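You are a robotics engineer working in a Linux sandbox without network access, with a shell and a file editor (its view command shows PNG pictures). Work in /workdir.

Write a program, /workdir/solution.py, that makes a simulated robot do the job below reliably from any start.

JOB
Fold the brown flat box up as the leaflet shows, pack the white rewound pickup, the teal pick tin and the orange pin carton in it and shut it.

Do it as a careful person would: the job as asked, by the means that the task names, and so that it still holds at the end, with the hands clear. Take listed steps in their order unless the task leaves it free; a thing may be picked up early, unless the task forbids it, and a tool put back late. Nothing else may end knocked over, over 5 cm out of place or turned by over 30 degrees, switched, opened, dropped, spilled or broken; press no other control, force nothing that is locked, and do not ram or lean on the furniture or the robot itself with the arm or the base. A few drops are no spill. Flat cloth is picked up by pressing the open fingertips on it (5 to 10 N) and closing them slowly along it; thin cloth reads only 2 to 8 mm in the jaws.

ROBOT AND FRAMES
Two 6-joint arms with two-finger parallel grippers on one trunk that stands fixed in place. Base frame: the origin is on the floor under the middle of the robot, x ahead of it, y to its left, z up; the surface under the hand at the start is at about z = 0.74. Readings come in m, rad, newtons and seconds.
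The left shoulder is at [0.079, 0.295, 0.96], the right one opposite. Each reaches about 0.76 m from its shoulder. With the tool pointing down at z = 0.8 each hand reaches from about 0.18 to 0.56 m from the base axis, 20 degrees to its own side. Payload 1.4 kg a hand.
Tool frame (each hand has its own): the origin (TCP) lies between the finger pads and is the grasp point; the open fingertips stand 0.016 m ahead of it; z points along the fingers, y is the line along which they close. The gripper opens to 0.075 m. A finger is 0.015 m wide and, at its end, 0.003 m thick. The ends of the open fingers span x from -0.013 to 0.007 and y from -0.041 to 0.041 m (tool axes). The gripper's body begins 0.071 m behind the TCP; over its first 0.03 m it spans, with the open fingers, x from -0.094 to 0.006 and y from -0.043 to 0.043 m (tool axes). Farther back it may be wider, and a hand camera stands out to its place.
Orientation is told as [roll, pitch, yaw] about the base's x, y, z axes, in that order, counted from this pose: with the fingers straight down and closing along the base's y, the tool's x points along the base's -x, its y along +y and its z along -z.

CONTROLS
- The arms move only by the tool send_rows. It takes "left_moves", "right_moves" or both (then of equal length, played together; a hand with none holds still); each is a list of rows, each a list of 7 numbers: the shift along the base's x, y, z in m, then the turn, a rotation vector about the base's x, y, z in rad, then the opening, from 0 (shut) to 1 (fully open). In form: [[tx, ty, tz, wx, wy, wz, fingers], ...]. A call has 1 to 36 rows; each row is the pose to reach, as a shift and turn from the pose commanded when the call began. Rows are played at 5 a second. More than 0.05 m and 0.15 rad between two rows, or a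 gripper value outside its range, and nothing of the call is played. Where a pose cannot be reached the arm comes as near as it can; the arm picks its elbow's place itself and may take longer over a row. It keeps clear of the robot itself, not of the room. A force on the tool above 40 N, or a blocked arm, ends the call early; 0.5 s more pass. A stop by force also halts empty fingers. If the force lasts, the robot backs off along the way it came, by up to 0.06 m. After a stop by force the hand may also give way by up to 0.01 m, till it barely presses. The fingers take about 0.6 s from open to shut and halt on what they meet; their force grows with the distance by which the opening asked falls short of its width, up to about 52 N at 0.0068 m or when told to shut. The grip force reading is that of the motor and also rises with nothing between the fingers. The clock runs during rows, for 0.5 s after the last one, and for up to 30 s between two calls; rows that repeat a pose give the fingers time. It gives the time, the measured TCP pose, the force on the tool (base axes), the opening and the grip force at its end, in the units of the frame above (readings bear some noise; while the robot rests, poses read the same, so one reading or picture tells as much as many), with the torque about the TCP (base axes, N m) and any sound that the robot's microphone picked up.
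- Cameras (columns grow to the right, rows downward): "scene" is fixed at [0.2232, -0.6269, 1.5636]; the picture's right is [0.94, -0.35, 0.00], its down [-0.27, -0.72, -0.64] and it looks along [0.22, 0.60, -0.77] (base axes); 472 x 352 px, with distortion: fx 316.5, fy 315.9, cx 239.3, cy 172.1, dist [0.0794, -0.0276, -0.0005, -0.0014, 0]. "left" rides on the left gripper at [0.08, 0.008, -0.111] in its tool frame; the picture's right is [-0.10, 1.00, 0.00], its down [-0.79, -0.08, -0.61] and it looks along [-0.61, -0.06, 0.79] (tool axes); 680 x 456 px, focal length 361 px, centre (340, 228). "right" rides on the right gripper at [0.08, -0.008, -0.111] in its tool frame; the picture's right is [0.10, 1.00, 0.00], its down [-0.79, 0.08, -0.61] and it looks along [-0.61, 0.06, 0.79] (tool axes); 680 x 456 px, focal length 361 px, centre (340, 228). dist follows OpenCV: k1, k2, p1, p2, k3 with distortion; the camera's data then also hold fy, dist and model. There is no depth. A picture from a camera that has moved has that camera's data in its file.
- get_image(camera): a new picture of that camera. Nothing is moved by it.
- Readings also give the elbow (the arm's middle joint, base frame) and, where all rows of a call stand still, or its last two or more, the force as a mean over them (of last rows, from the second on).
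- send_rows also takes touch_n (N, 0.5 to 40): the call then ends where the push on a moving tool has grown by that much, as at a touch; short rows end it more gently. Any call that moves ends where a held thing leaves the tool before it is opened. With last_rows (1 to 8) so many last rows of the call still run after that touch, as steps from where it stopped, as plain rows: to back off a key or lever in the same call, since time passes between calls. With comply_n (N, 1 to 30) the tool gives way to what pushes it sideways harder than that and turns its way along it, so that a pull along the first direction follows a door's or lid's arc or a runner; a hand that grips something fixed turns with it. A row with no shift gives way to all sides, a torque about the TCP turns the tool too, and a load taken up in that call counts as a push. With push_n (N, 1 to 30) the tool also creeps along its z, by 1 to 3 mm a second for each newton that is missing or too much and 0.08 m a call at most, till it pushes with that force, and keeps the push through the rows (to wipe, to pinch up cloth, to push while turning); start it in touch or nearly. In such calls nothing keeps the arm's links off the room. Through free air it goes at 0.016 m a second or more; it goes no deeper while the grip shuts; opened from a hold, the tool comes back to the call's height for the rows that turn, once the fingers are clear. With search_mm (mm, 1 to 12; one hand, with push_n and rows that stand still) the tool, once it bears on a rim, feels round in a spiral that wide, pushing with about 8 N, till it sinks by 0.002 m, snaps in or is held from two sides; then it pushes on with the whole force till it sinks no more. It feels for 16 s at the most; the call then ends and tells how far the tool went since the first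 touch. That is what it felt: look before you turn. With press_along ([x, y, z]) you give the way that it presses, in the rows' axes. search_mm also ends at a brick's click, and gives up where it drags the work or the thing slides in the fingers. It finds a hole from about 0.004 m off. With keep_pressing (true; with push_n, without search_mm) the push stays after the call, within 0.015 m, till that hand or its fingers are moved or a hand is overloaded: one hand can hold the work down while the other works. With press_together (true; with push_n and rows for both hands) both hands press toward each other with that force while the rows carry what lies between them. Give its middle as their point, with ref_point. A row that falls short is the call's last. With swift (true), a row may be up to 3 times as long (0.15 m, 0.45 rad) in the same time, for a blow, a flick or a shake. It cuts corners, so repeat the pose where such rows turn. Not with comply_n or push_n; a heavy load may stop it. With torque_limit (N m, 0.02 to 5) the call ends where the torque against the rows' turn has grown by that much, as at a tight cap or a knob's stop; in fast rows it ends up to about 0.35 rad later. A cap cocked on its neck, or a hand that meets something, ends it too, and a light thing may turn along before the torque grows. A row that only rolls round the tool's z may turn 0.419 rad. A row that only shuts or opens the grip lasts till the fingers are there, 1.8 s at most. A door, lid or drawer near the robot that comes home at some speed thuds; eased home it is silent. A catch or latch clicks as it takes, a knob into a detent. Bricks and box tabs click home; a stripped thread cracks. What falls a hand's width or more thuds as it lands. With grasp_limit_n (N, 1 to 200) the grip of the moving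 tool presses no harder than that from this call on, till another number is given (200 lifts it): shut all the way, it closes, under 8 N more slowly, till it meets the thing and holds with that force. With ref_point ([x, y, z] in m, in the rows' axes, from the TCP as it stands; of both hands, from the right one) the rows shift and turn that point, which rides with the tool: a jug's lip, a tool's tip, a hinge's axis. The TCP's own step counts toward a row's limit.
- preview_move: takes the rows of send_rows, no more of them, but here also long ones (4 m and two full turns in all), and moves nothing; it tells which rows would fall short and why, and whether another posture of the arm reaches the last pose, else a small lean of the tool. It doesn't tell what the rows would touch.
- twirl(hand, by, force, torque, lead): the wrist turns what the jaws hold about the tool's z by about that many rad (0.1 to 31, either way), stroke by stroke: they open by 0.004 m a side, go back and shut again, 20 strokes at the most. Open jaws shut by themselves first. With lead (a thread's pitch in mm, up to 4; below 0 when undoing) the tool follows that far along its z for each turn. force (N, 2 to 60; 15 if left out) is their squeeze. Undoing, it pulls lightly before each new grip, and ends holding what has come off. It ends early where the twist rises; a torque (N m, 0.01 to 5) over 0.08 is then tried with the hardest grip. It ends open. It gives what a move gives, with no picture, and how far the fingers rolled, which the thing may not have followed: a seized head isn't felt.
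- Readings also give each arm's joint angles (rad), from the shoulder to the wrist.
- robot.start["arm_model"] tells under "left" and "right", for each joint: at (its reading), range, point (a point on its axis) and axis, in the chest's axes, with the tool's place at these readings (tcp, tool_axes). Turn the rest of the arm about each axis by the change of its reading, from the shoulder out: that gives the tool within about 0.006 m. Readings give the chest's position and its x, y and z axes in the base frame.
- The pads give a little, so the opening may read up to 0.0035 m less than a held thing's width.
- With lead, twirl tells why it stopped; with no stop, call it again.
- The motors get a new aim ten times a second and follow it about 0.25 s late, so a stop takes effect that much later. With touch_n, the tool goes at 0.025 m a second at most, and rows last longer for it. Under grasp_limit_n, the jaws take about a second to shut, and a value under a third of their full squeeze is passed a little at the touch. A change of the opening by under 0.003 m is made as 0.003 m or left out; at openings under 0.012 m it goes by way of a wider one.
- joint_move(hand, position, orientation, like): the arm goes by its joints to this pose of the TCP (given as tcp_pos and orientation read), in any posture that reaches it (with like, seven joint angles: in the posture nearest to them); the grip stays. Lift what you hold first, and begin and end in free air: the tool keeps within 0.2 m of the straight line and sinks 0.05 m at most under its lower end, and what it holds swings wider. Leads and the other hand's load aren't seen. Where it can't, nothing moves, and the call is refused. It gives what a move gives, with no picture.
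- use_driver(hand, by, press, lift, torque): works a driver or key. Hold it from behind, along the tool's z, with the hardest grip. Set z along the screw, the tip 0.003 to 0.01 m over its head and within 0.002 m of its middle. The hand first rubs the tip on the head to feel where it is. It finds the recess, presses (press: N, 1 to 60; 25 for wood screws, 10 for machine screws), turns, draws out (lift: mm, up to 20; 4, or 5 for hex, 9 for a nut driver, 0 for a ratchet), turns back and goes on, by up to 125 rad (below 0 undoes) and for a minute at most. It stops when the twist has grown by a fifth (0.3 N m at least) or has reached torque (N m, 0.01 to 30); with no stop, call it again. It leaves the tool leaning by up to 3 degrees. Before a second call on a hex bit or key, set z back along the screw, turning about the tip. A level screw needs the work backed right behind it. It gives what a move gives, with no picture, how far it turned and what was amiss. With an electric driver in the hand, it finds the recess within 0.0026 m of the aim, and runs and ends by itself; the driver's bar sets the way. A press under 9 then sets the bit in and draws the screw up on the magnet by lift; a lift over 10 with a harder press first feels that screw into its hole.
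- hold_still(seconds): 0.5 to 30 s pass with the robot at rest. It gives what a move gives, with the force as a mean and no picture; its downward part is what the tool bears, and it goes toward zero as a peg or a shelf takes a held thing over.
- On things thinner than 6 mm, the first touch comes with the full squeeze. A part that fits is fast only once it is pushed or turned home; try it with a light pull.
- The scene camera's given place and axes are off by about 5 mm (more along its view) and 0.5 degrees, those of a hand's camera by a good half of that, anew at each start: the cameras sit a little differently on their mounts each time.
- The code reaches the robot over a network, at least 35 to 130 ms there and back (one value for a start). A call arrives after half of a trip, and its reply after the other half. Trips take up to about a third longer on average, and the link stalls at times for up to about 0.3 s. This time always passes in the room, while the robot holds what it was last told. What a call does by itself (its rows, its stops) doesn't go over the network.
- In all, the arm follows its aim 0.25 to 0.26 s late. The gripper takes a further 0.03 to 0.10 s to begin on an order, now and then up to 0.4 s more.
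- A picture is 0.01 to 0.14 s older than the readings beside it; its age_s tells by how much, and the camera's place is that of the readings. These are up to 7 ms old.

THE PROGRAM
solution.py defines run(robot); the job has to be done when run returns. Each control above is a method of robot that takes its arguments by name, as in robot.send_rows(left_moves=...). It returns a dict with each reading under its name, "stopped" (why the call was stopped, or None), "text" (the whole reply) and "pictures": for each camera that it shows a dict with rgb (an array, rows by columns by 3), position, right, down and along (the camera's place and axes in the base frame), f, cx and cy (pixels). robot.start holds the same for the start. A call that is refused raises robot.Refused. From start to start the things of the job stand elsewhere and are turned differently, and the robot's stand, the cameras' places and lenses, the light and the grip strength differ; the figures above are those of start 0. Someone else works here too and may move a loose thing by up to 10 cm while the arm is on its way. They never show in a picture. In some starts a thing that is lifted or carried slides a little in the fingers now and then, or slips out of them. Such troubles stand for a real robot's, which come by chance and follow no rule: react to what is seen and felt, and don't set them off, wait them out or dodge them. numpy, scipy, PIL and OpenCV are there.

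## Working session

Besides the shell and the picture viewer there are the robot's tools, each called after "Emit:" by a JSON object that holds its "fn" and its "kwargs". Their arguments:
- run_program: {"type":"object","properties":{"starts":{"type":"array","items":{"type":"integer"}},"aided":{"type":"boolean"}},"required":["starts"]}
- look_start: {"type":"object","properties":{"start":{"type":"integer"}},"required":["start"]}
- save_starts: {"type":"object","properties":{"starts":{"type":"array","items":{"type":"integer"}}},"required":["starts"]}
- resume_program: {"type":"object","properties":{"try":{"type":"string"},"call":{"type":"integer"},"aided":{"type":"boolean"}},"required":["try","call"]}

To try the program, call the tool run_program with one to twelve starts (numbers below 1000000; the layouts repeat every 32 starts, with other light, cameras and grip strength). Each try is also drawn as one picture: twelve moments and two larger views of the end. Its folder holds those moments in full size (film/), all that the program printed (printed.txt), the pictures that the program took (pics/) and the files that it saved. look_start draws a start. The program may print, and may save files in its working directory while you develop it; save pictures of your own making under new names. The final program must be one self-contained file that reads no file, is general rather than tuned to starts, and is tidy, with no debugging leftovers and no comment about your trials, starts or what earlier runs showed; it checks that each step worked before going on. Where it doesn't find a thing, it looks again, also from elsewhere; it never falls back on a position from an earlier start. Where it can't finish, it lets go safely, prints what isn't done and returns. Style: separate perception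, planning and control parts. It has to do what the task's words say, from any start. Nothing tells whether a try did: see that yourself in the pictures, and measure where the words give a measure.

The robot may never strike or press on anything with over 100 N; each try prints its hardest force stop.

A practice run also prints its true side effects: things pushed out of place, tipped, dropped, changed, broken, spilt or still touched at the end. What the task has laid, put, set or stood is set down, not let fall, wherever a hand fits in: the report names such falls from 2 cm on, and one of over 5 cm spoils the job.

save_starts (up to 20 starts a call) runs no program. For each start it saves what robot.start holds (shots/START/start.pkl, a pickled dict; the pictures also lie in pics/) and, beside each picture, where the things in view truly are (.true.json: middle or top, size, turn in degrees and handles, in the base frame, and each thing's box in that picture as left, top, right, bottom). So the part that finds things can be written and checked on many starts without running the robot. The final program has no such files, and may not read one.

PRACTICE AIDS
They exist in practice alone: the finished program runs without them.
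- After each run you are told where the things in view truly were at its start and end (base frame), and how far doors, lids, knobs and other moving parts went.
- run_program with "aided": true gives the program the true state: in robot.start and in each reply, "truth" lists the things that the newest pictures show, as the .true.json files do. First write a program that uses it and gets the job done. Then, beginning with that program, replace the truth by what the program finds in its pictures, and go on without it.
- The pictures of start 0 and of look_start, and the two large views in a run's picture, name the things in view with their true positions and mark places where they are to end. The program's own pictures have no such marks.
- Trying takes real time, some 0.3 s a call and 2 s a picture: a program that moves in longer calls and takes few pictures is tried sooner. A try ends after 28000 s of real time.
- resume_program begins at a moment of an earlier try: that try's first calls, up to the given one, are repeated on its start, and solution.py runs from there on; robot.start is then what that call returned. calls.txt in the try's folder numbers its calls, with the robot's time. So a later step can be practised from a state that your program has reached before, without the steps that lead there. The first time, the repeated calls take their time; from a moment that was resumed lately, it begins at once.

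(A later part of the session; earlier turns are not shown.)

```bash
cd /workdir && sed -n 1,380p dev/p3_job.py
```

```text
from p2_ctl import *  # DEV
# ============================================================================
# Planning: hand paths in the box's frame, in mm, degrees and newtons
# ============================================================================

SIDE_OF = {"left": -1, "right": 1}
OTHER = {"left": "right", "right": "left"}
SHUT_FINGERS = finger_edges()
UPRIGHT = 91.0


def cos_sin(degrees):
    return np.cos(degrees * DEG), np.sin(degrees * DEG)


def parked(hand):
    side = SIDE_OF[hand]
    return Way(hand_pose((0.29, -side * 0.32, 0.94), side * 0.3), 0.0)


def within_reach(chain, view, resort):
    """The pose nearest to a view, on the way to a comfortable one, that the arm reaches."""
    poses = [blend(view, resort, share) for share in np.arange(0, 1.01, 0.05)]
    return poses[int(np.argmax(chain.slack(np.array(poses), OPENING) > 0.012))]


def survey_views(chain, hand, centre):
    """Views of the blank and of the table round it, in postures that differ in every joint."""
    out = -SIDE_OF[hand]
    x, y = np.clip(centre[0], 0.35, 0.47), centre[1]
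    views = [hand_pose((x - 0.07, y + out * 0.03, 0.92)),
             hand_pose((x - 0.06, y + out * 0.03, 0.87), -out * 0.3, (-0.35, 0)),
             hand_pose((x - 0.04, y - out * 0.04, 0.87), out * 0.7, (0, out * 0.3)),
             hand_pose((x - 0.03, y + out * 0.10, 0.89), -out * 0.9, (0, out * 0.15)),
             hand_pose((x + 0.03, y + out * 0.08, 0.89), -out * 1.5),
             hand_pose((x - 0.10, y + out * 0.19, 0.92), -out * 0.1, (0.3, 0))]
    return [Way(within_reach(chain, view, hand_pose((0.33, out * 0.2, 0.9))), OPENING) for view in views]


def box_view(chain, hand, box, spot, width=0.0):
    """A view across the box from the hand's own side, with the fingertips at a spot (mm)."""
    out = -SIDE_OF[hand]
    tip = apply(box, np.array(spot) * MM * (-out * np.sign(-box[1, 0]), 1, 1))
    view = hand_pose(tip, wrap(yaw_of(box) + np.pi / 2, np.pi) - out * np.pi / 2)
    return Way(within_reach(chain, view, hand_pose((0.34, out * 0.15, tip[2]), -out * 1.0)), width)


def search_points(last):
    """Where to look for an item, beginning round the place where it was last seen."""
    ring = last + np.array([(0, 0, 0), (-0.09, 0, 0), (0, 0.1, 0), (0, -0.1, 0)])
    grid = [np.array([x, y, TABLE_Z]) for x, y in product((0.25, 0.42), (-0.3, -0.12, 0.12, 0.3))]
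    return [*ring, *sorted(grid, key=lambda point: np.linalg.norm(point - last))]


def table_view(chain, hand, point):
    """A view of the table round a point."""
    outward = unit((point - chain.points[0]) * (1, 1, 0))
    view = hand_pose((*(point - 0.015 * outward)[:2], TABLE_Z + 0.18), np.arctan2(outward[1], outward[0]))
    resort = hand_pose((*(chain.points[0] + 0.33 * outward)[:2], TABLE_Z + 0.18), yaw_of(view) + np.pi, -0.2 * outward[:2])
    return Way(within_reach(chain, view, resort), OPENING)


class Site:
    """The box's place, with an extra lean of the hand and a shift toward the lid that ease the reach."""

    def __init__(self, box, ease=(0.0, 0.0, 0.0)):
        self.box, self.ease = box, np.array(ease, float)

    def way(self, tip, heading=0.0, lean=(0.0, 0.0), effort=(0.0, 0.0, 0.0), width=0.0, finger=0.0, tilt=0.0):
        """A waypoint for a fingertip. At heading 0 the fingers' slanted edges face the lid.

        After its lean, the hand's top is tilted toward the box's front.
        """
        tip = (tip + self.ease[2] * Y) * MM
        hand = about(tip, tilt * DEG * X) @ hand_pose(tip, (heading + 90) * DEG, (self.ease[:2] + lean) * DEG, finger * MM)
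        return Way(self.box @ hand, width * MM, self.box[:3, :3] @ np.array(effort, float))

    def lifted(self, height):
        return Site(pose(height * MM * Z) @ self.box, self.ease)

    def tip_of(self, arm, finger=0.0):
        return apply(inverse(self.box) @ arm.tool, TIP + finger * MM * Y) / MM

    def against(self, name, angles, spot, heading=0.0, lean=(0.0, 0.0), push=0.0, gap=0.0):
        """The shut fingers on a panel's outer face, with their tips over a spot of the flat blank."""
        frame = panel_frames({key: angle * DEG for key, angle in angles.items()})[name]
        tip, inward = apply(frame, np.array([*spot, 0.0]) * MM) / MM, frame[:3, 2]
        fingers = apply(self.way(tip, heading, lean).pose, SHUT_FINGERS)
        shift = min(outer_gap(name, self.box @ frame, fingers) / MM, 0.0) - gap
        return self.way(tip + shift * inward, heading, lean, push * inward)


def raised(way, height):
    return Way(pose(height * MM * Z) @ way.pose, way.width, way.effort)


def steps(first, last, size):
    return np.linspace(first, last, int(round(abs(last - first) / size)) + 1)


class Hold:
    """The other hand's shut fingers, which press the box on the mat and lean away from the working hand."""

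    SPOTS = {  # step: spot, force, heading, lean outward and forward
        "side": ((50, 0, 2), 17, 0, (20, 0)),
        "front ear": ((55, 140, 2), 12, 0, (20, -10)),
        "back ear": ((55, -10, 2), 12, 0, (20, 0)),
        "catch": ((30, 2, 2), 17, 30, (28, 0)),
        "roll": ((40, 16, 2), 16, 32, (25, 0)),
        "wing": ((50, 150, 2), 17, 0, (20, -22)),
        "shut": ((86, -49, 47), 14, -56, (37, -10)),
    }

    def __init__(self, site, hand, step):
        (x, y, self.level), self.force, heading, lean = self.SPOTS[step]
        side = SIDE_OF[hand]
        self.site, self.hand, self.spot = site, hand, np.array([side * x, y])
        self.heading, self.lean = side * heading, (side * lean[0], lean[1])

    def over(self, height, shift=(0.0, 0.0)):
        return self.site.way((*(self.spot + shift), height), self.heading, self.lean)

    def down(self, counter=(0.0, 0.0)):
        return self.site.way((*self.spot, self.level), self.heading, self.lean, (*counter, -self.force))

    def set_down(self):
        """They touch before they press, since the told pose of a pressing hand lies aside of its true one."""
        return [self.over(100), self.over(self.level + 10), self.over(self.level - 2), self.down()]

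    def lift_off(self, *outward):
        side = SIDE_OF[self.hand]
        return [self.over(self.level)] + [self.over(self.level + 1.2 * shift, (side * shift, 0)) for shift in outward]

    def bears(self, arm):
        return self.site.tip_of(arm)[2] > self.level - 14


class Flap:
    """A side or a wing that lies flat, to be folded up and over by one hand's shut fingers."""

    KINDS = {  # hinge, depth, the crease's moment, the press on the edge, the peak angle, the usual lean
        "side": ((96.5, 0), 43.4, 180, 15, 160, 0),
        "wing": ((92, 166), 35.5, 210, 17, 164, -22),
    }
    BESIDE, CATCH = 15.0, 38.0

    def __init__(self, site, hand, kind):
        hinge, self.depth, self.moment, self.press, self.peak, lean = self.KINDS[kind]
        self.site, self.lean = site, np.array([0, lean])
        self.hinge, self.inward = np.array([SIDE_OF[hand] * hinge[0], hinge[1], 1.5]), -SIDE_OF[hand] * X
        self.edge = 0.27 * self.press - self.depth  # Where the pressing fingertips read, since the arm gives unseen.

    def way(self, ahead, up, lean=0.0, effort=(0.0, 0.0)):
        return self.site.way(self.hinge + ahead * self.inward + up * Z, 0.0, self.lean - lean * self.inward[:2],
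                             effort[0] * self.inward + effort[1] * Z)

    def tip(self, arm):
        return self.site.tip_of(arm)

    def place_of(self, arm):
        offset = self.tip(arm) - self.hinge
        return offset @ self.inward, offset[2]

    def gap(self, arm):
        """How far the fingertips are short of where they would be if they pressed on the flat panel's edge."""
        return self.edge - self.place_of(arm)[0]

    def sliding(self, gap, up, press=0.0, down=0.0):
        """The upright fingers beside the flat panel's edge."""
        return self.way(self.edge - gap, up - 1.5, 0, (press, -down))

    def caught(self, start, angle):
        """The free edge sticks to the fingertips by friction and goes with them along its arc."""
        c, s = cos_sin(angle)
        lift, press = self.moment / self.depth * min(1.0, angle / 20), self.press - 1
        return self.way(start[0] + self.depth * (1 - c), start[1] + self.depth * s, 0,
                        (press * c + lift * s, lift * c - press * s))

    def turned(self, start, arm):
        """The angle by which the fingertips have gone round the hinge."""
        ahead, up = np.subtract(self.place_of(arm), start)
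        return np.arctan2(up, self.depth - ahead) / DEG

    def on_edge(self, angle, share, lean=28.0):
        """The free edge rests on the leaning fingers' face, pressed toward the hinge so that it doesn't slip."""
        (c, s), (lean_c, lean_s) = cos_sin(angle), cos_sin(lean)
        above_tip = np.interp(angle, [30, 60], [9, 15])
        half, lift = 2.5 + 0.16 * above_tip, share * self.moment / self.depth
        press = share * np.interp(angle, [20, 65], [6, 0])
        return self.way(-self.depth * c - 1.5 * s + above_tip * lean_s - half * lean_c,
                        self.depth * s - 1.5 * c - above_tip * lean_c - half * lean_s,
                        lean, (lift * s + press * c, lift * c - press * s))

    def on_face(self, angle, push=0.0):
        """The fingertips push on the outer face."""
        c, s = cos_sin(angle)
        lean, radius = np.interp(angle, [80, 110], [28, 10]), self.depth - np.interp(angle, [110, 150], [15, 10])
        stand_off = 1.5 + 2.5 * abs(cos_sin(angle + lean - 90)[0])
        return self.way(-radius * c - stand_off * s, radius * s - stand_off * c, lean, (push * s, push * c))

    def hook_and_turn(self, rest):
        """Gets under the edge of a panel that rests at an angle, and takes it far past upright.

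        The crease resists fully only from about twice that angle on.
        """
        def share(angle):
            return np.interp(angle, [35, 60], [0.85, 0.65]) * np.clip((angle - rest) / (0.9 * rest), 0, 1)

        push = self.moment / (self.depth - 8)
        return ([self.sliding(self.BESIDE, 0.6 * self.depth), self.way(-self.depth - 10, 4, 28), self.on_edge(17, 0)]
                + [self.on_edge(angle, share(angle)) for angle in steps(21, 75, 6)]
                + [self.on_face(angle, share(angle) * push) for angle in steps(80, 130, 12)]
                + [self.on_face(angle, np.interp(angle, [130, self.peak], [share(130) * push, 14]))
                   for angle in steps(135, self.peak, 6)])

    def let_back(self):
        return [self.on_face(angle) for angle in steps(self.peak - 10, 70, 20)] + [self.way(-25, 75, 20)]


def ear_way(site, hand, end, angle, push=0.0):
    """The shut fingers low on a standing ear, leaning away from it so that they don't tilt the side."""
    side = SIDE_OF[hand]
    if end == "back":
        heading, lean = 0.0, (side * np.interp(angle, [60, 120], [24, -4]), 0.0)
    else:
        c, s = cos_sin(np.clip(angle, 0, 50))
        heading, lean = -side * np.clip(angle, 0, 50), (side * 20 * c, -20 * s)
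    return site.against(f"{hand} {end} ear", {f"{hand} side": 88, f"{hand} {end} ear": angle},
                        (side * 108, 91 if end == "back" else -92), heading, lean, push)


def ear_grip(site, hand, angle, width=0.0):
    """The jaws on a front ear's faces, which the wrist can follow from about half of its way on.

    The site's lean toward the lid becomes one along the ear. Near the slot in the floor, the side is
    tilted outward a little, which keeps the ear's end out of it.
    """
    side, (c, s), along = SIDE_OF[hand], cos_sin(angle), 2 * max(site.ease[1], 0)
    folds = {f"{hand} side": np.interp(angle, [78, 88, 110, 130], [89, 85, 85, 88]), f"{hand} front ear": angle}
    return Site(site.box).way(folded(f"{hand} front ear", (side * 118, -83, 1.5), **folds), side * (180 - angle),
                              (side * along * s, along * c), width=width)


class Front:
    """The front wall with its top and the inner wall, which are raised together and then rolled in."""

    HINGE, MOMENT, RADIUS, JAWS, BESIDE = -56.6, 330.0, 75.0, 72.0, 11.0
    press = 7.0

    def __init__(self, site, hand):
        self.site, self.side = site, SIDE_OF[hand]
        self.inward = -self.side * X

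    def by_edge(self, angle, gap, up, effort):
        """The pad of the outer finger faces the inner wall's side edge, so much above it.

        The hand is nearly upright for the first bite; after that it is canted so that the other finger stays off the card.
        """
        (c, s), cant = cos_sin(angle), np.interp(angle, [2, 12], [6, 17]) - min(up, 0)
        tip = (self.side * (91.7 + gap - 0.33 * effort[0]), self.HINGE - 6 - self.RADIUS * c + up * s, self.RADIUS * s + up * c)
        return self.site.way(tip, -self.side * (3 + cant * s), (self.side * cant * c, 0),
                             np.array(effort) * (-self.side, 1, 1), self.JAWS, -self.side * self.JAWS / 2)

    def tip(self, arm):
        return self.site.tip_of(arm, -self.side * self.JAWS / 2)

    def gap(self, arm):
        """How far that pad is short of where it would be if it pressed on the edge."""
        return self.side * self.tip(arm)[0] - 87.0

    def sliding(self, gap, up, press=0.0, down=0.0):
        return raised(self.by_edge(0, gap, 0, (press, 0, -down)), up)

    def caught(self, angle, up, press=press, away=0.0):
        """The edge sticks to the pad and goes with it along its arc."""
        c, s = cos_sin(angle)
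        lift = 0.8 * self.MOMENT / self.RADIUS * min(1.0, angle / 14) * (press > 0)
        return self.by_edge(angle, away, up, (press, lift * s, lift * c))

    def behind(self, y, z, effort=(0.0, 0.0), width=0.0):
        """The jaws across the wall, with the tip of the finger that is nearer to the lid at a point."""
        return self.site.way((self.side * 36, y, z), self.side * 90, (self.side * 20, 0), (0, *effort), width,
                             -self.side * width / 2)

    def pushed_up(self, angle, push=0.0):
        c, s = cos_sin(angle)
        return self.behind(self.HINGE - 91 * c - 1.5 * s - 4.7, 91 * s - 1.5 * c - 12, (push * s, push * c))

    def rolled(self, roll, push, slack=None):
        """A fingertip on the inner wall's face. With slack, the other finger is that far from the front wall."""
        top = min(max(roll / 2, roll - 12), 90)
        frame = panel_frames({"front": 91 * DEG, "top": top * DEG, "inner": (roll - top) * DEG})["inner"]
        _, y, z = apply(frame, np.array([0, -139.5, 0]) * MM) / MM
        y -= 2.5 * np.clip((100 - roll) / 20, 0, 1)
        effort = push * frame[1:3, 2] * (np.clip((90 - roll) / 30, 0, 1), 1)
        return self.behind(y, z, effort, 0.0 if slack is None else max(0.0, y + 58.1 + slack))

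    def astride(self, z, width, down_force=0.0):
        return self.behind(-53.2 + width / 2, z, (0, -down_force), width)

    def on_top(self, z, down_force=0.0):
        """The shut fingertips aslant across the finished wall's top."""
        return self.site.way((self.side * 30, -52, z), self.side * 50, (self.side * 8, 0), (0, 0, -down_force))


def clamp_way(site, hand, height, width, down_force=0.0):
    """The jaws across the finished front wall, near the hand's own end of it."""
    side = SIDE_OF[hand]
    return site.way((side * 62, -53.2, height), side * 90, (side * 28, 0), (0, 0, -down_force), width)


def carrying_way(site, hand, height, width):
    """The jaws across the standing side that is at the hand's own end of the box."""
    return site.way((SIDE_OF[hand] * 96.5, 8, height), width=width)


def lifting_way(site, hand, height, width=0.0, cant=0.0):
    """The same for a box that lies the wrong way round, canted by as much as the crease gives under its weight."""
    return site.way((-SIDE_OF[hand] * 96.5, 8, height), 180, (-SIDE_OF[hand] * cant, 0), width=width)


def facing(box):
    """The box's pose, turned half round if its lid points toward the robot. Floor and sides are alike in both."""
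    return box if box[0, 1] > 0 else box @ pose(rotation=turn(np.pi * Z))


def ready_way(box, hand):
    """Beside the box and well above it, from where the hand can go to any step."""
    return Site(facing(box)).way((SIDE_OF[hand] * 190, -20, 125), 0, (SIDE_OF[hand] * 15, -8))


def folded(name, point, **angles):
    """Where a point of the flat blank goes when the given folds are made."""
    return apply(panel_frames({key: angle * DEG for key, angle in angles.items()})[name], np.array(point) * MM) / MM


def backed_off(way, distance):
    return Way(way.pose @ pose(-distance * MM * Z), way.width, way.effort)


class Lid:
    """The back wall with the lid and its flap."""

    FLAP_PEAK = 126.0

    def __init__(self, site, hand):
        self.site, self.side = site, SIDE_OF[hand]

    def by_wing(self, angle, width, lift=0.0, out=0.0):
        """The jaws across a standing wing, which pivots in them while it is carried round the back wall's foot."""
        c, s = cos_sin(angle)
        return backed_off(self.site.way(folded("lid", (self.side * 88, 165, 17), back=angle), 0, (-self.side * 8, 0),
                                        (0, -lift * s, lift * c), width, tilt=20 + 0.4 * angle), out)

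    def by_flap(self, back, lid, flap, width, out=0.0):
        """The jaws on the flap's faces, coming in aslant from the hand's side."""
        tip = folded("flap", (self.side * 42, 211, 1.5), back=back, lid=lid, flap=flap)
        return backed_off(self.site.way(tip, self.side * 90, (self.side * 40, 0), width=width,
                                        tilt=back + lid + flap - 90), out)

    def rear_finger(self, tip, tilt, width, effort=(0.0, 0.0, 0.0)):
        return self.site.way((self.side * 12, *tip[1:]), self.side * 90, (self.side * 22, 0), effort, width,
                             -self.side * width / 2, tilt)

    def pushed_over(self, back, lid, flap, push=0.0, gap=0.0):
        """The rear finger behind the lid, with the flap between the open jaws."""
        slope = back + lid
        tilt = np.interp(slope, [45, 80, 115, 148], [22, 10, 10, -8])
        ridge, end = (folded(name, (0, y, 0), back=back, lid=lid, flap=flap) for name, y in (("lid", 202.6), ("flap", 238.2)))
        behind = np.array([0, *cos_sin(tilt)])
        tip = ridge - np.interp(slope, [100, 145], [16, 42]) * np.array([0, *cos_sin(max(slope, 90 + tilt))])
        tip += (max((end - tip) @ behind, 0.0) + gap) * behind
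        c, s = cos_sin(slope)
        bite = np.interp(slope, [50, 80], [2.0, 0.0]) * (gap == 0)
        return self.rear_finger(tip, tilt, 75, np.array([0, -push * s, push * c]) - bite * behind)

    def pushed_back(self, back, lid, flap, push=0.0, gap=0.0):
        """The shut fingers in front of the lid: on the flap's end while that overhangs, then at its foot."""
        foot, end = (folded(name, (0, y, 3), back=back, lid=lid, flap=flap) for name, y in (("lid", 190), ("flap", 238.2)))
        ahead, (c, s) = -np.array([0, *cos_sin(18)]), cos_sin(back + lid)
```

```bash
cd /workdir && sed -n 381,700p dev/p3_job.py
```

```text
        _, y, z = foot + (max((end - foot) @ ahead, 0.0) + gap) * ahead
        return self.site.way((self.side * 30, y, z), self.side * 90, (self.side * 22, 0), (0, push * s, -push * c), tilt=32)

    def touched(self, arm):
        """The lid's angle and the spot on it, judged by the rear fingertip that rests there."""
        _, y, z = self.site.tip_of(arm, -self.side * arm.width / MM / 2) - folded("lid", (0, 99.8, 1.5), back=UPRIGHT)
        radius = np.hypot(y, z)
        return np.arctan2(z, y) / DEG + 1.5 / radius / DEG - UPRIGHT, 99.8 + radius

    def pressed(self, spot, lid, tilt, width, effort=(0.0, 0.0)):
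        """The rear fingertip on a spot of the lid."""
        return self.rear_finger(folded("lid", (0, spot, 0), back=UPRIGHT, lid=lid), tilt, width, (0, *effort))

    def tucking(self, spot, lid, flap, inward, lever=28.0):
        """The rear fingertip holds the lid down while the front one pushes the flap in, so far from its crease."""
        _, behind, above = (folded("flap", (0, 202.6 + lever, 0), back=UPRIGHT, lid=lid, flap=flap)
                            - folded("lid", (0, spot, 0), back=UPRIGHT, lid=lid))
        return self.pressed(spot, lid, -np.arctan2(above, -behind) / DEG, min(np.hypot(behind, above), OPENING / MM),
                            (inward, -1.5))

    def lag(self, arm):
        """The way from the fingertips to their aim."""
        return (apply(arm.aim, TIP) - apply(arm.tool, TIP)) @ self.site.box[:3, :3] / MM


def key_ways(step, site, hand):
    """The waypoints that bound what the working hand does in a step."""
    if step.endswith(" edge"):
        flap = Flap(site, hand, step.split()[0])
        return [flap.sliding(flap.BESIDE, -2, 0, 9), flap.sliding(0, 0, flap.press, 9), flap.caught((flap.edge, -1.5), 45)]
    if step in Flap.KINDS:
        flap = Flap(site, hand, step)
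        return [flap.sliding(flap.BESIDE, 25), flap.way(-flap.depth - 10, 4, 28), flap.on_face(130), flap.on_face(flap.peak, 14)]
    if step == "front ear":
        return ([ear_way(site, hand, "front", angle) for angle in (-54, -20, 20, 72)] + [ear_grip(site, hand, 50, 68)]
                + [ear_grip(Site(site.box), hand, angle, 14) for angle in (78, 150)])
    if step == "back ear":
        return [ear_way(site, hand, "back", angle) for angle in (-50, 0, 60, 100, 143)]
    front, lid = Front(site, hand), Lid(site, hand)
    if step == "catch":
        return [front.sliding(front.BESIDE, -2, 0, 9), front.sliding(front.BESIDE, 60), front.sliding(0, 0, front.press, 3),
                front.caught(14, 0), front.caught(45, 0), front.caught(86, 0)]
    if step == "roll":
        return [front.pushed_up(33), front.pushed_up(60), front.rolled(50, 0), front.astride(20, 0, 20),
                front.on_top(46, 22)]
    if step == "back":
        return [lid.by_wing(0, 34), lid.by_wing(50, 0), lid.by_wing(102, 0), lid.by_flap(44, 0, 66, 72, 70),
                lid.by_flap(44, 0, 46, 72), lid.by_flap(34, 0, Lid.FLAP_PEAK, 0)]
    if step == "shut":
        return [lid.pushed_over(41, 0, 68, gap=14), lid.pushed_over(90, 12, 68), lid.pushed_over(90, 56, 68),
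                lid.tucking(162, 56, 118, 0, 34), lid.tucking(162, 76, 118, 0), lid.pressed(165, 90, -7, 62)]
    return [carrying_way(site, hand, 22, 40)]


def holding_ways(step, site, hand):
    return [clamp_way(site, hand, 16, 30)] if step == "back" else [Hold(site, hand, step).down()]


class Role:
    """What one hand has to reach in a step, and the extra leans with which the step still works."""

    HOLDING = [(out, lean) for out in (0, 5) for lean in (0, -8, 8, -16, 14, -24)]
    EASES = {  # step: leans outward and toward the lid, perhaps with a shift, and how much they bother
        "side": ([(0, lean) for lean in (0, -8, 8, -16, 16, -24, 24, -32)], 0.5),
        "side edge": ([(0, lean) for lean in (0, -8, -16, -24, -32)], 0.4),
        "wing": ([(0, lean) for lean in (0, -7, 8, -13, 16)], 0.5),
        "wing edge": ([(0, lean) for lean in (0, -7, 8, -13, 16)], 0.5),
        "front ear": ([(0, 0), (0, -7), (0, 7), (7, 0), (0, -13), (7, -7), (0, 12), (0, 17)], 1.0),
        "back ear": ([(0, 0), (0, -7), (7, 0), (0, -13), (7, -7), (7, -14)], 2.0),
        "catch": ([(0, lean) for lean in (0, 7, -8, -15)], 1.5),
        "roll": ([(0, 0), (7, 0), (-7, 0)], 1.5),
        "carry": ([(0, lean) for lean in (0, -8, 8, -16, 16, -24, 24, -32)], 0.15),
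        "hold": (HOLDING, 0.25),
        "side hold": (HOLDING + [(-10, lean, shift) for lean in (0, 14, 22) for shift in (25, 45)], 0.25),
    }

    def __init__(self, step, hand, holding=False):
        kind = step if not holding or step in ("back", "shut") else "side hold" if step == "side" else "hold"
        eases, bother = self.EASES.get(kind, ([(0, 0)], 0))
        self.hand, self.eases = hand, np.array([(*ease, 0)[:3] for ease in eases]) * (SIDE_OF[hand], 1, 1)
        self.bother = bother * dot(self.eases, self.eases) / 100
        ways = [(holding_ways if holding else key_ways)(step, Site(np.eye(4), ease), hand) for ease in self.eases]
        self.poses = np.array([[way.pose for way in some] + [way.strained() for way in some if way.effort.any()]
                               for some in ways])
        self.widths = np.array([way.width for way in ways[0]] + [way.width for way in ways[0] if way.effort.any()])
        points = np.concatenate([apply(way.pose, hand_points(way.width)) for way in ways[0]])
        outside = (np.abs(points[:, 0]) > 0.09) | (np.abs(points[:, 1] - 0.04) > 0.14)
        self.points = np.r_[[[0, 0, 0.1]], lowest_of(points[outside & (points[:, 2] < 0.13)], 12 * MM)]

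    def costs(self, chains, boxes):
        """For each pose of the box and each lean, how awkward the role is."""
        slack = chains[self.hand].slack(boxes[:, None, None] @ self.poses, self.widths).min(-1)
        return self.bother + shortfall(slack, 12 * MM)

    def site(self, chains, *boxes):
        return Site(boxes[0], self.eases[self.costs(chains, np.array(boxes)).max(0).argmin()])


def shortfall(margin, wanted):
    return (np.maximum(wanted - margin, 0) / (4 * MM)) ** 2


def lowest_of(points, cell):
    points = points[points[:, 2].argsort()]
    return points[np.unique(np.round(points[:, :2] / cell), axis=0, return_index=True)[1]]


@lru_cache(None)
def roles_of(step, hand):
    """The working hand's role in a step and the other hand's; for a flat panel also that of catching its edge."""
    roles = [Role(step, hand)] + ([] if step == "carry" else [Role(step, OTHER[hand], True)])
    return roles + ([Role(step + " edge", hand)] if step in Flap.KINDS else [])


def box_points(angles, spacing):
    """Points all over the box's panels, in its frame."""
    frames, points = panel_frames({name: angle * DEG for name, angle in angles.items()}), []
    for name, panel in PANELS.items():
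        low, high = panel.outline.min(0) / MM, panel.outline.max(0) / MM
        grid = block((*low, 1.5), (*high, 1.5), spacing)
        middle = panel.outline.mean(0)
        points.append(apply(frames[name], grid[within(middle + 1.001 * (panel.outline - middle), grid)]))
    return np.concatenate(points)


class Layout:
    """What lies round the box, and where the box should lie so that the arms can do the steps to come."""

    ITEM_HEIGHT = 18 * MM
    CARRY_COST = 6.0
    BEAM = 0.17
    LIFT, CANT = 34.0, 10.0

    def __init__(self, chains, table, items, berth=0.0):
        self.chains, self.table = chains, table
        self.to_fixed = (distance_transform_edt(~table.taken) - distance_transform_edt(table.taken)) * table.CELL
        self.to_items = np.min([np.ones(table.taken.shape)] + [ITEMS[name].distance(apply(inverse(place), table.ground)) - berth
                                                              for name, place in items.items()], 0)

    def room(self, frames, points):
        """For each frame, how far its points stay from the items and from all else, which slopes up from its foot."""
        placed = frames[:, :3, :3] @ points.T + frames[:, :3, 3:]
        cells = tuple(np.moveaxis(self.table.cells(placed.swapaxes(1, 2)), -1, 0))
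        over = placed[:, 2] - TABLE_Z - self.ITEM_HEIGHT
        return np.minimum(self.to_fixed[cells] + np.maximum(over, 0) / 2, np.maximum(self.to_items[cells], over)).min(1)

    def step_costs(self, boxes, steps, hand):
        return sum(role.costs(self.chains, boxes).min(1) + shortfall(self.room(boxes, role.points), 8 * MM)
                   for step in steps for role in roles_of(step, hand))

    def first_hand(self, box):
        """The hand that can best fold a side where the blank lies, and then move the blank by it."""
        if box[0, 1] > 0:
            return min(HANDS, key=lambda hand: self.step_costs(box[None], ("side", "carry"), hand)[0])
        return min(HANDS, key=lambda hand: self.step_costs(facing(box)[None], ("side",), hand)[0] + self.best_turn(box, hand)[0])

    def lying_costs(self, boxes, outline):
        """The box has to lie clear of other things, with its whole floor on the table."""
        corners = boxes[:, 0] @ np.array([(96.5, -56.6, 0, 1000), (-96.5, -56.6, 0, 1000)]).T * MM
        return shortfall(corners.min(1) - self.table.edge, 2 * MM) + shortfall(self.room(boxes, outline), 13 * MM)

    def stage_costs(self, boxes, stages):
        """Each stage is some steps and the hands of which one is to do them. Later ones count less."""
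        costs = [np.min([self.step_costs(boxes, steps, hand) for hand in hands], 0) for steps, hands in stages]
        return costs[0] + 0.5 * sum(np.minimum(cost, 2 * self.CARRY_COST) for cost in costs[1:])

    def carry_costs(self, box, boxes, hand):
        grip = roles_of("carry", hand)[0]
        way = np.linalg.norm(boxes[:, :2, 3] - box[:2, 3], axis=1) + 0.15 * np.linalg.norm(boxes[:, 0, :2] - box[0, :2], axis=1)
        return np.maximum(grip.costs(self.chains, boxes), grip.costs(self.chains, box[None])).min(1) + way / 0.04

    def best_place(self, box, angles, stages, carriers):
        """The pose to take the box to and the hand that does it, or None if it lies well enough."""
        outline = lowest_of(box_points(angles, 10), 16 * MM)
        staying = (self.lying_costs(box[None], outline) + self.stage_costs(box[None], stages))[0]
        if staying < self.CARRY_COST:
            return None
        best = np.array([0.38, box[1, 3], -90 * DEG])
        for spacing, counts in (((0.02, 0.02, 10 * DEG), (6, 7, 5)), ((0.007, 0.007, 3 * DEG), (2, 2, 2))):
            grid = np.meshgrid(*[np.arange(-count, count + 1) for count in counts])
            places = best + np.stack(grid, -1).reshape(-1, 3) * spacing
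            boxes = np.array([on_table(*place) for place in places])
            costs = self.lying_costs(boxes, outline)
            chosen = costs < max(25, np.sort(costs)[20])
            places, boxes = places[chosen], boxes[chosen]
            carrying = np.array([self.carry_costs(box, boxes, hand) for hand in carriers])
            costs = costs[chosen] + self.stage_costs(boxes, stages) + carrying.min(0) + self.CARRY_COST
            best = places[costs.argmin()]
        return (on_table(*best), carriers[carrying[:, costs.argmin()].argmin()]) if costs.min() < staying else None

    def best_turn(self, box, hand):
        """How a hand swings a blank that lies the wrong way round over the items, ten degrees at a time.

        Gives how awkward that is, and the sites on the way.
        """
        outline = lowest_of(box_points({OTHER[hand] + " side": 90}, 10), 16 * MM)
        middle, lift = np.array([0, 45 * MM, 0]), pose(self.LIFT * MM * Z)
        start = apply(box, middle)[:2]
        spots = start + np.array(list(product(np.arange(-0.14, 0.17, 0.014), np.arange(-0.14, 0.15, 0.02))))
        strides = (np.linalg.norm(spots[:, None] - spots, axis=-1) / 0.035) ** 2
        eases = np.array(list(product([0], range(-24, 25, 8), (-25, 0, 25))))
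        grips = np.array([lifting_way(Site(np.eye(4), ease), hand, 22, 0, self.CANT).pose for ease in eases])
        totals = (shortfall(self.chains[hand].slack(box @ grips, 40 * MM), 12 * MM) + 0.002 * eases[:, 1] ** 2
                  + (np.linalg.norm(spots - start, axis=1)[:, None] / 0.02) ** 2)
        trail, ends = [], []
        for turned in range(0, 200, 10):
            boxes = np.array([on_table(*spot, yaw_of(box) + SIDE_OF[hand] * turned * DEG) for spot in spots]) @ pose(-middle)
            to_robot = (boxes[:, 0, :3] @ outline.T).min(1) + boxes[:, 0, 3] - self.BEAM
            coming = totals[None] + strides[..., None]
            trail.append((boxes, coming.argmin(1)))
            totals = (coming.min(1) + 0.4 * shortfall(self.chains[hand].slack(lift @ boxes[:, None] @ grips), 10 * MM)
                      + shortfall(np.minimum(self.room(lift @ boxes, outline), to_robot), 12 * MM)[:, None])
            if boxes[0, 0, 1] > 0.5:
                lying = self.lying_costs(boxes, outline) + roles_of("carry", OTHER[hand])[0].costs(self.chains, boxes).min(1)
                costs = totals + 2 * lying[:, None] - 4 * boxes[0, 0, 1]
                ends.append((costs.min(), len(trail), *np.unravel_index(costs.argmin(), costs.shape)))
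        cost, count, spot, ease = min(ends)
        sites = []
        for boxes, came_from in trail[count - 1::-1]:
            sites.insert(0, Site(boxes[spot], eases[ease]))
            spot = came_from[spot, ease]
        return cost, [Site(box, eases[ease])] + sites


def out_of_the_way(name, place):
    """Whether an item, at a place in the box's frame, leaves room for the lid's wings and flap."""
    x, y, _ = apply(place, ITEMS[name].coloured).T / MM
    return np.abs(x).max() < 84 and -38 < y.min() and y.max() < 54


class Packing:
    """How a hand takes an item from where it lies to a place in the box."""

    PLACES = {"carton": (-12, 5), "tin": (46, 4), "pickup": (-56, 6)}
    TIP_HEIGHT = 4 * MM
    PUT_PLAY = 8 * MM

    def __init__(self, layout, box, angles, name, place, packed):
        self.layout, self.box, self.name, self.item, self.place = layout, box, name, ITEMS[name], place
        walls = box_points(angles, 3)
        others = [apply(box @ place, ITEMS[other].surface()) for other, place in packed.items()]
        self.obstacles = cKDTree(np.concatenate([apply(box, walls[walls[:, 2] > 2 * CARD])] + others))
        self.inside = over_floor(box, place[:3, 3])
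        self.pick_play = 14 * MM if self.inside else 26 * MM
        self.slot = self.free_slot()

    def free_slot(self):
        """The item's own place, or as near to it as the other items allow."""
        x, y = self.PLACES[self.name]
        shifts = np.arange(-120, 121, 4)
        slots = np.array([pose(np.array([x + shift, y, 3]) * MM, turn(90 * DEG * Z)) for shift in shifts])
        gaps = self.obstacles.query([apply(self.box @ slot, self.item.surface()) for slot in slots])[0].min(1)
        fits = [out_of_the_way(self.name, slot) for slot in slots]
        return self.box @ slots[np.where(fits, shortfall(gaps, 14 * MM) + np.abs(shifts) / 20, np.inf).argmin()]

    def grasps(self):
        """The ways to hold the item: how awkward each is, the opening, and the tool's poses that are alike."""
        round_item = self.item.length == self.item.width
        for across, width in [(0, self.item.width)] + [(90, self.item.length)] * (self.name == "carton"):
            for lean, cant in product((0, 10, 18, 26, 35, -10), (0, -7, 7)):
                tool = hand_pose(self.TIP_HEIGHT * Z, 0.0, (-lean * DEG, cant * DEG))
                turns = np.arange(across, 360, 20 if round_item else 180) * DEG
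                yield ((lean / 20) ** 2 + (cant / 4) ** 2 + across / 90, width * MM,
                       np.array([pose(rotation=turn(angle * Z)) @ tool for angle in turns]))

    def clearance(self, tools, points):
        placed = (tools[:, :3, :3] @ points.T + tools[:, :3, 3:]).swapaxes(1, 2)
        gaps = self.obstacles.query(placed, distance_upper_bound=20 * MM)[0].min(1) - CARD / 2
        return np.minimum(gaps, self.layout.room(tools, points))

    def pose_costs(self, hand, tools, width, wanted):
        chain = self.layout.chains[hand]
        costs = shortfall(np.minimum(chain.slack(tools, width), chain.slack(pose(60 * MM * Z) @ tools, width)), 12 * MM)
        reached = costs < 10
        points = hand_points(width)
        costs[reached] += 3 * shortfall(np.minimum(*(self.clearance(pose(height * MM * Z) @ tools[reached], points)
                                                     for height in (0, 45))), wanted)
        rest = ready_way(self.box, hand).pose[:3, 0]
        return np.where(reached, costs + 0.5 * (1 - tools[:, :3, 0] @ rest), np.inf)

    def routes(self, hand, pick, put):
        """Ways from pick to put, the lowest first."""
        if self.inside:
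            yield from ([pose(height * MM * Z) @ tool for tool in (pick, put)] for height in (12, 28))
            return
        beside = apply(self.box, np.array([SIDE_OF[hand] * 175, -10, 0]) * MM)
        for (low, high), turned in product(((28, 58), (60, 60), (125, 125)), (0.5, 0.0, 1.0)):
            via = blend(pick, put, turned)
            via[:3, 3] += beside + (self.TIP_HEIGHT + high * MM) * Z - apply(via, TIP)
            yield [pose(low * MM * Z) @ pick, via, pose((high * MM - CARD) * Z) @ put]

    def is_clear(self, hand, route, put, width):
        points = np.r_[hand_points(width), apply(inverse(put) @ self.slot, self.item.surface())]
        tools = np.array([blend(a, b, share) for a, b in zip(route, route[1:]) for share in np.linspace(0, 1, 10)])
        return self.layout.chains[hand].slack(tools, width).min() > 0 and self.clearance(tools, points).min() > 6 * MM

    def plan(self):
        """The hand, the item's width in it, the tool's poses at both ends and the route between them; or None."""
        options = []
        for hand, (bother, width, tools) in product(HANDS, self.grasps()):
            picks, puts = self.place @ tools, self.slot @ tools
            pick_costs = self.pose_costs(hand, picks, min(width + self.pick_play, OPENING), 8 * MM)
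            if np.isfinite(pick_costs).any():
                put_costs = self.pose_costs(hand, puts, width + self.PUT_PLAY, 7 * MM)
                options += [(bother + pick_costs[i] + put_costs[k], hand, width, picks[i], puts[k])
                            for i in pick_costs.argsort()[:2] for k in put_costs.argsort()[:2]]
        for cost, hand, width, pick, put in sorted(options, key=lambda option: option[0])[:25]:
            for route in self.routes(hand, pick, put) if cost < 40 else ():
                if self.is_clear(hand, route, put, width):
                    self.cost = cost  # DEV
                    return hand, width, pick, put, route
        return None
```

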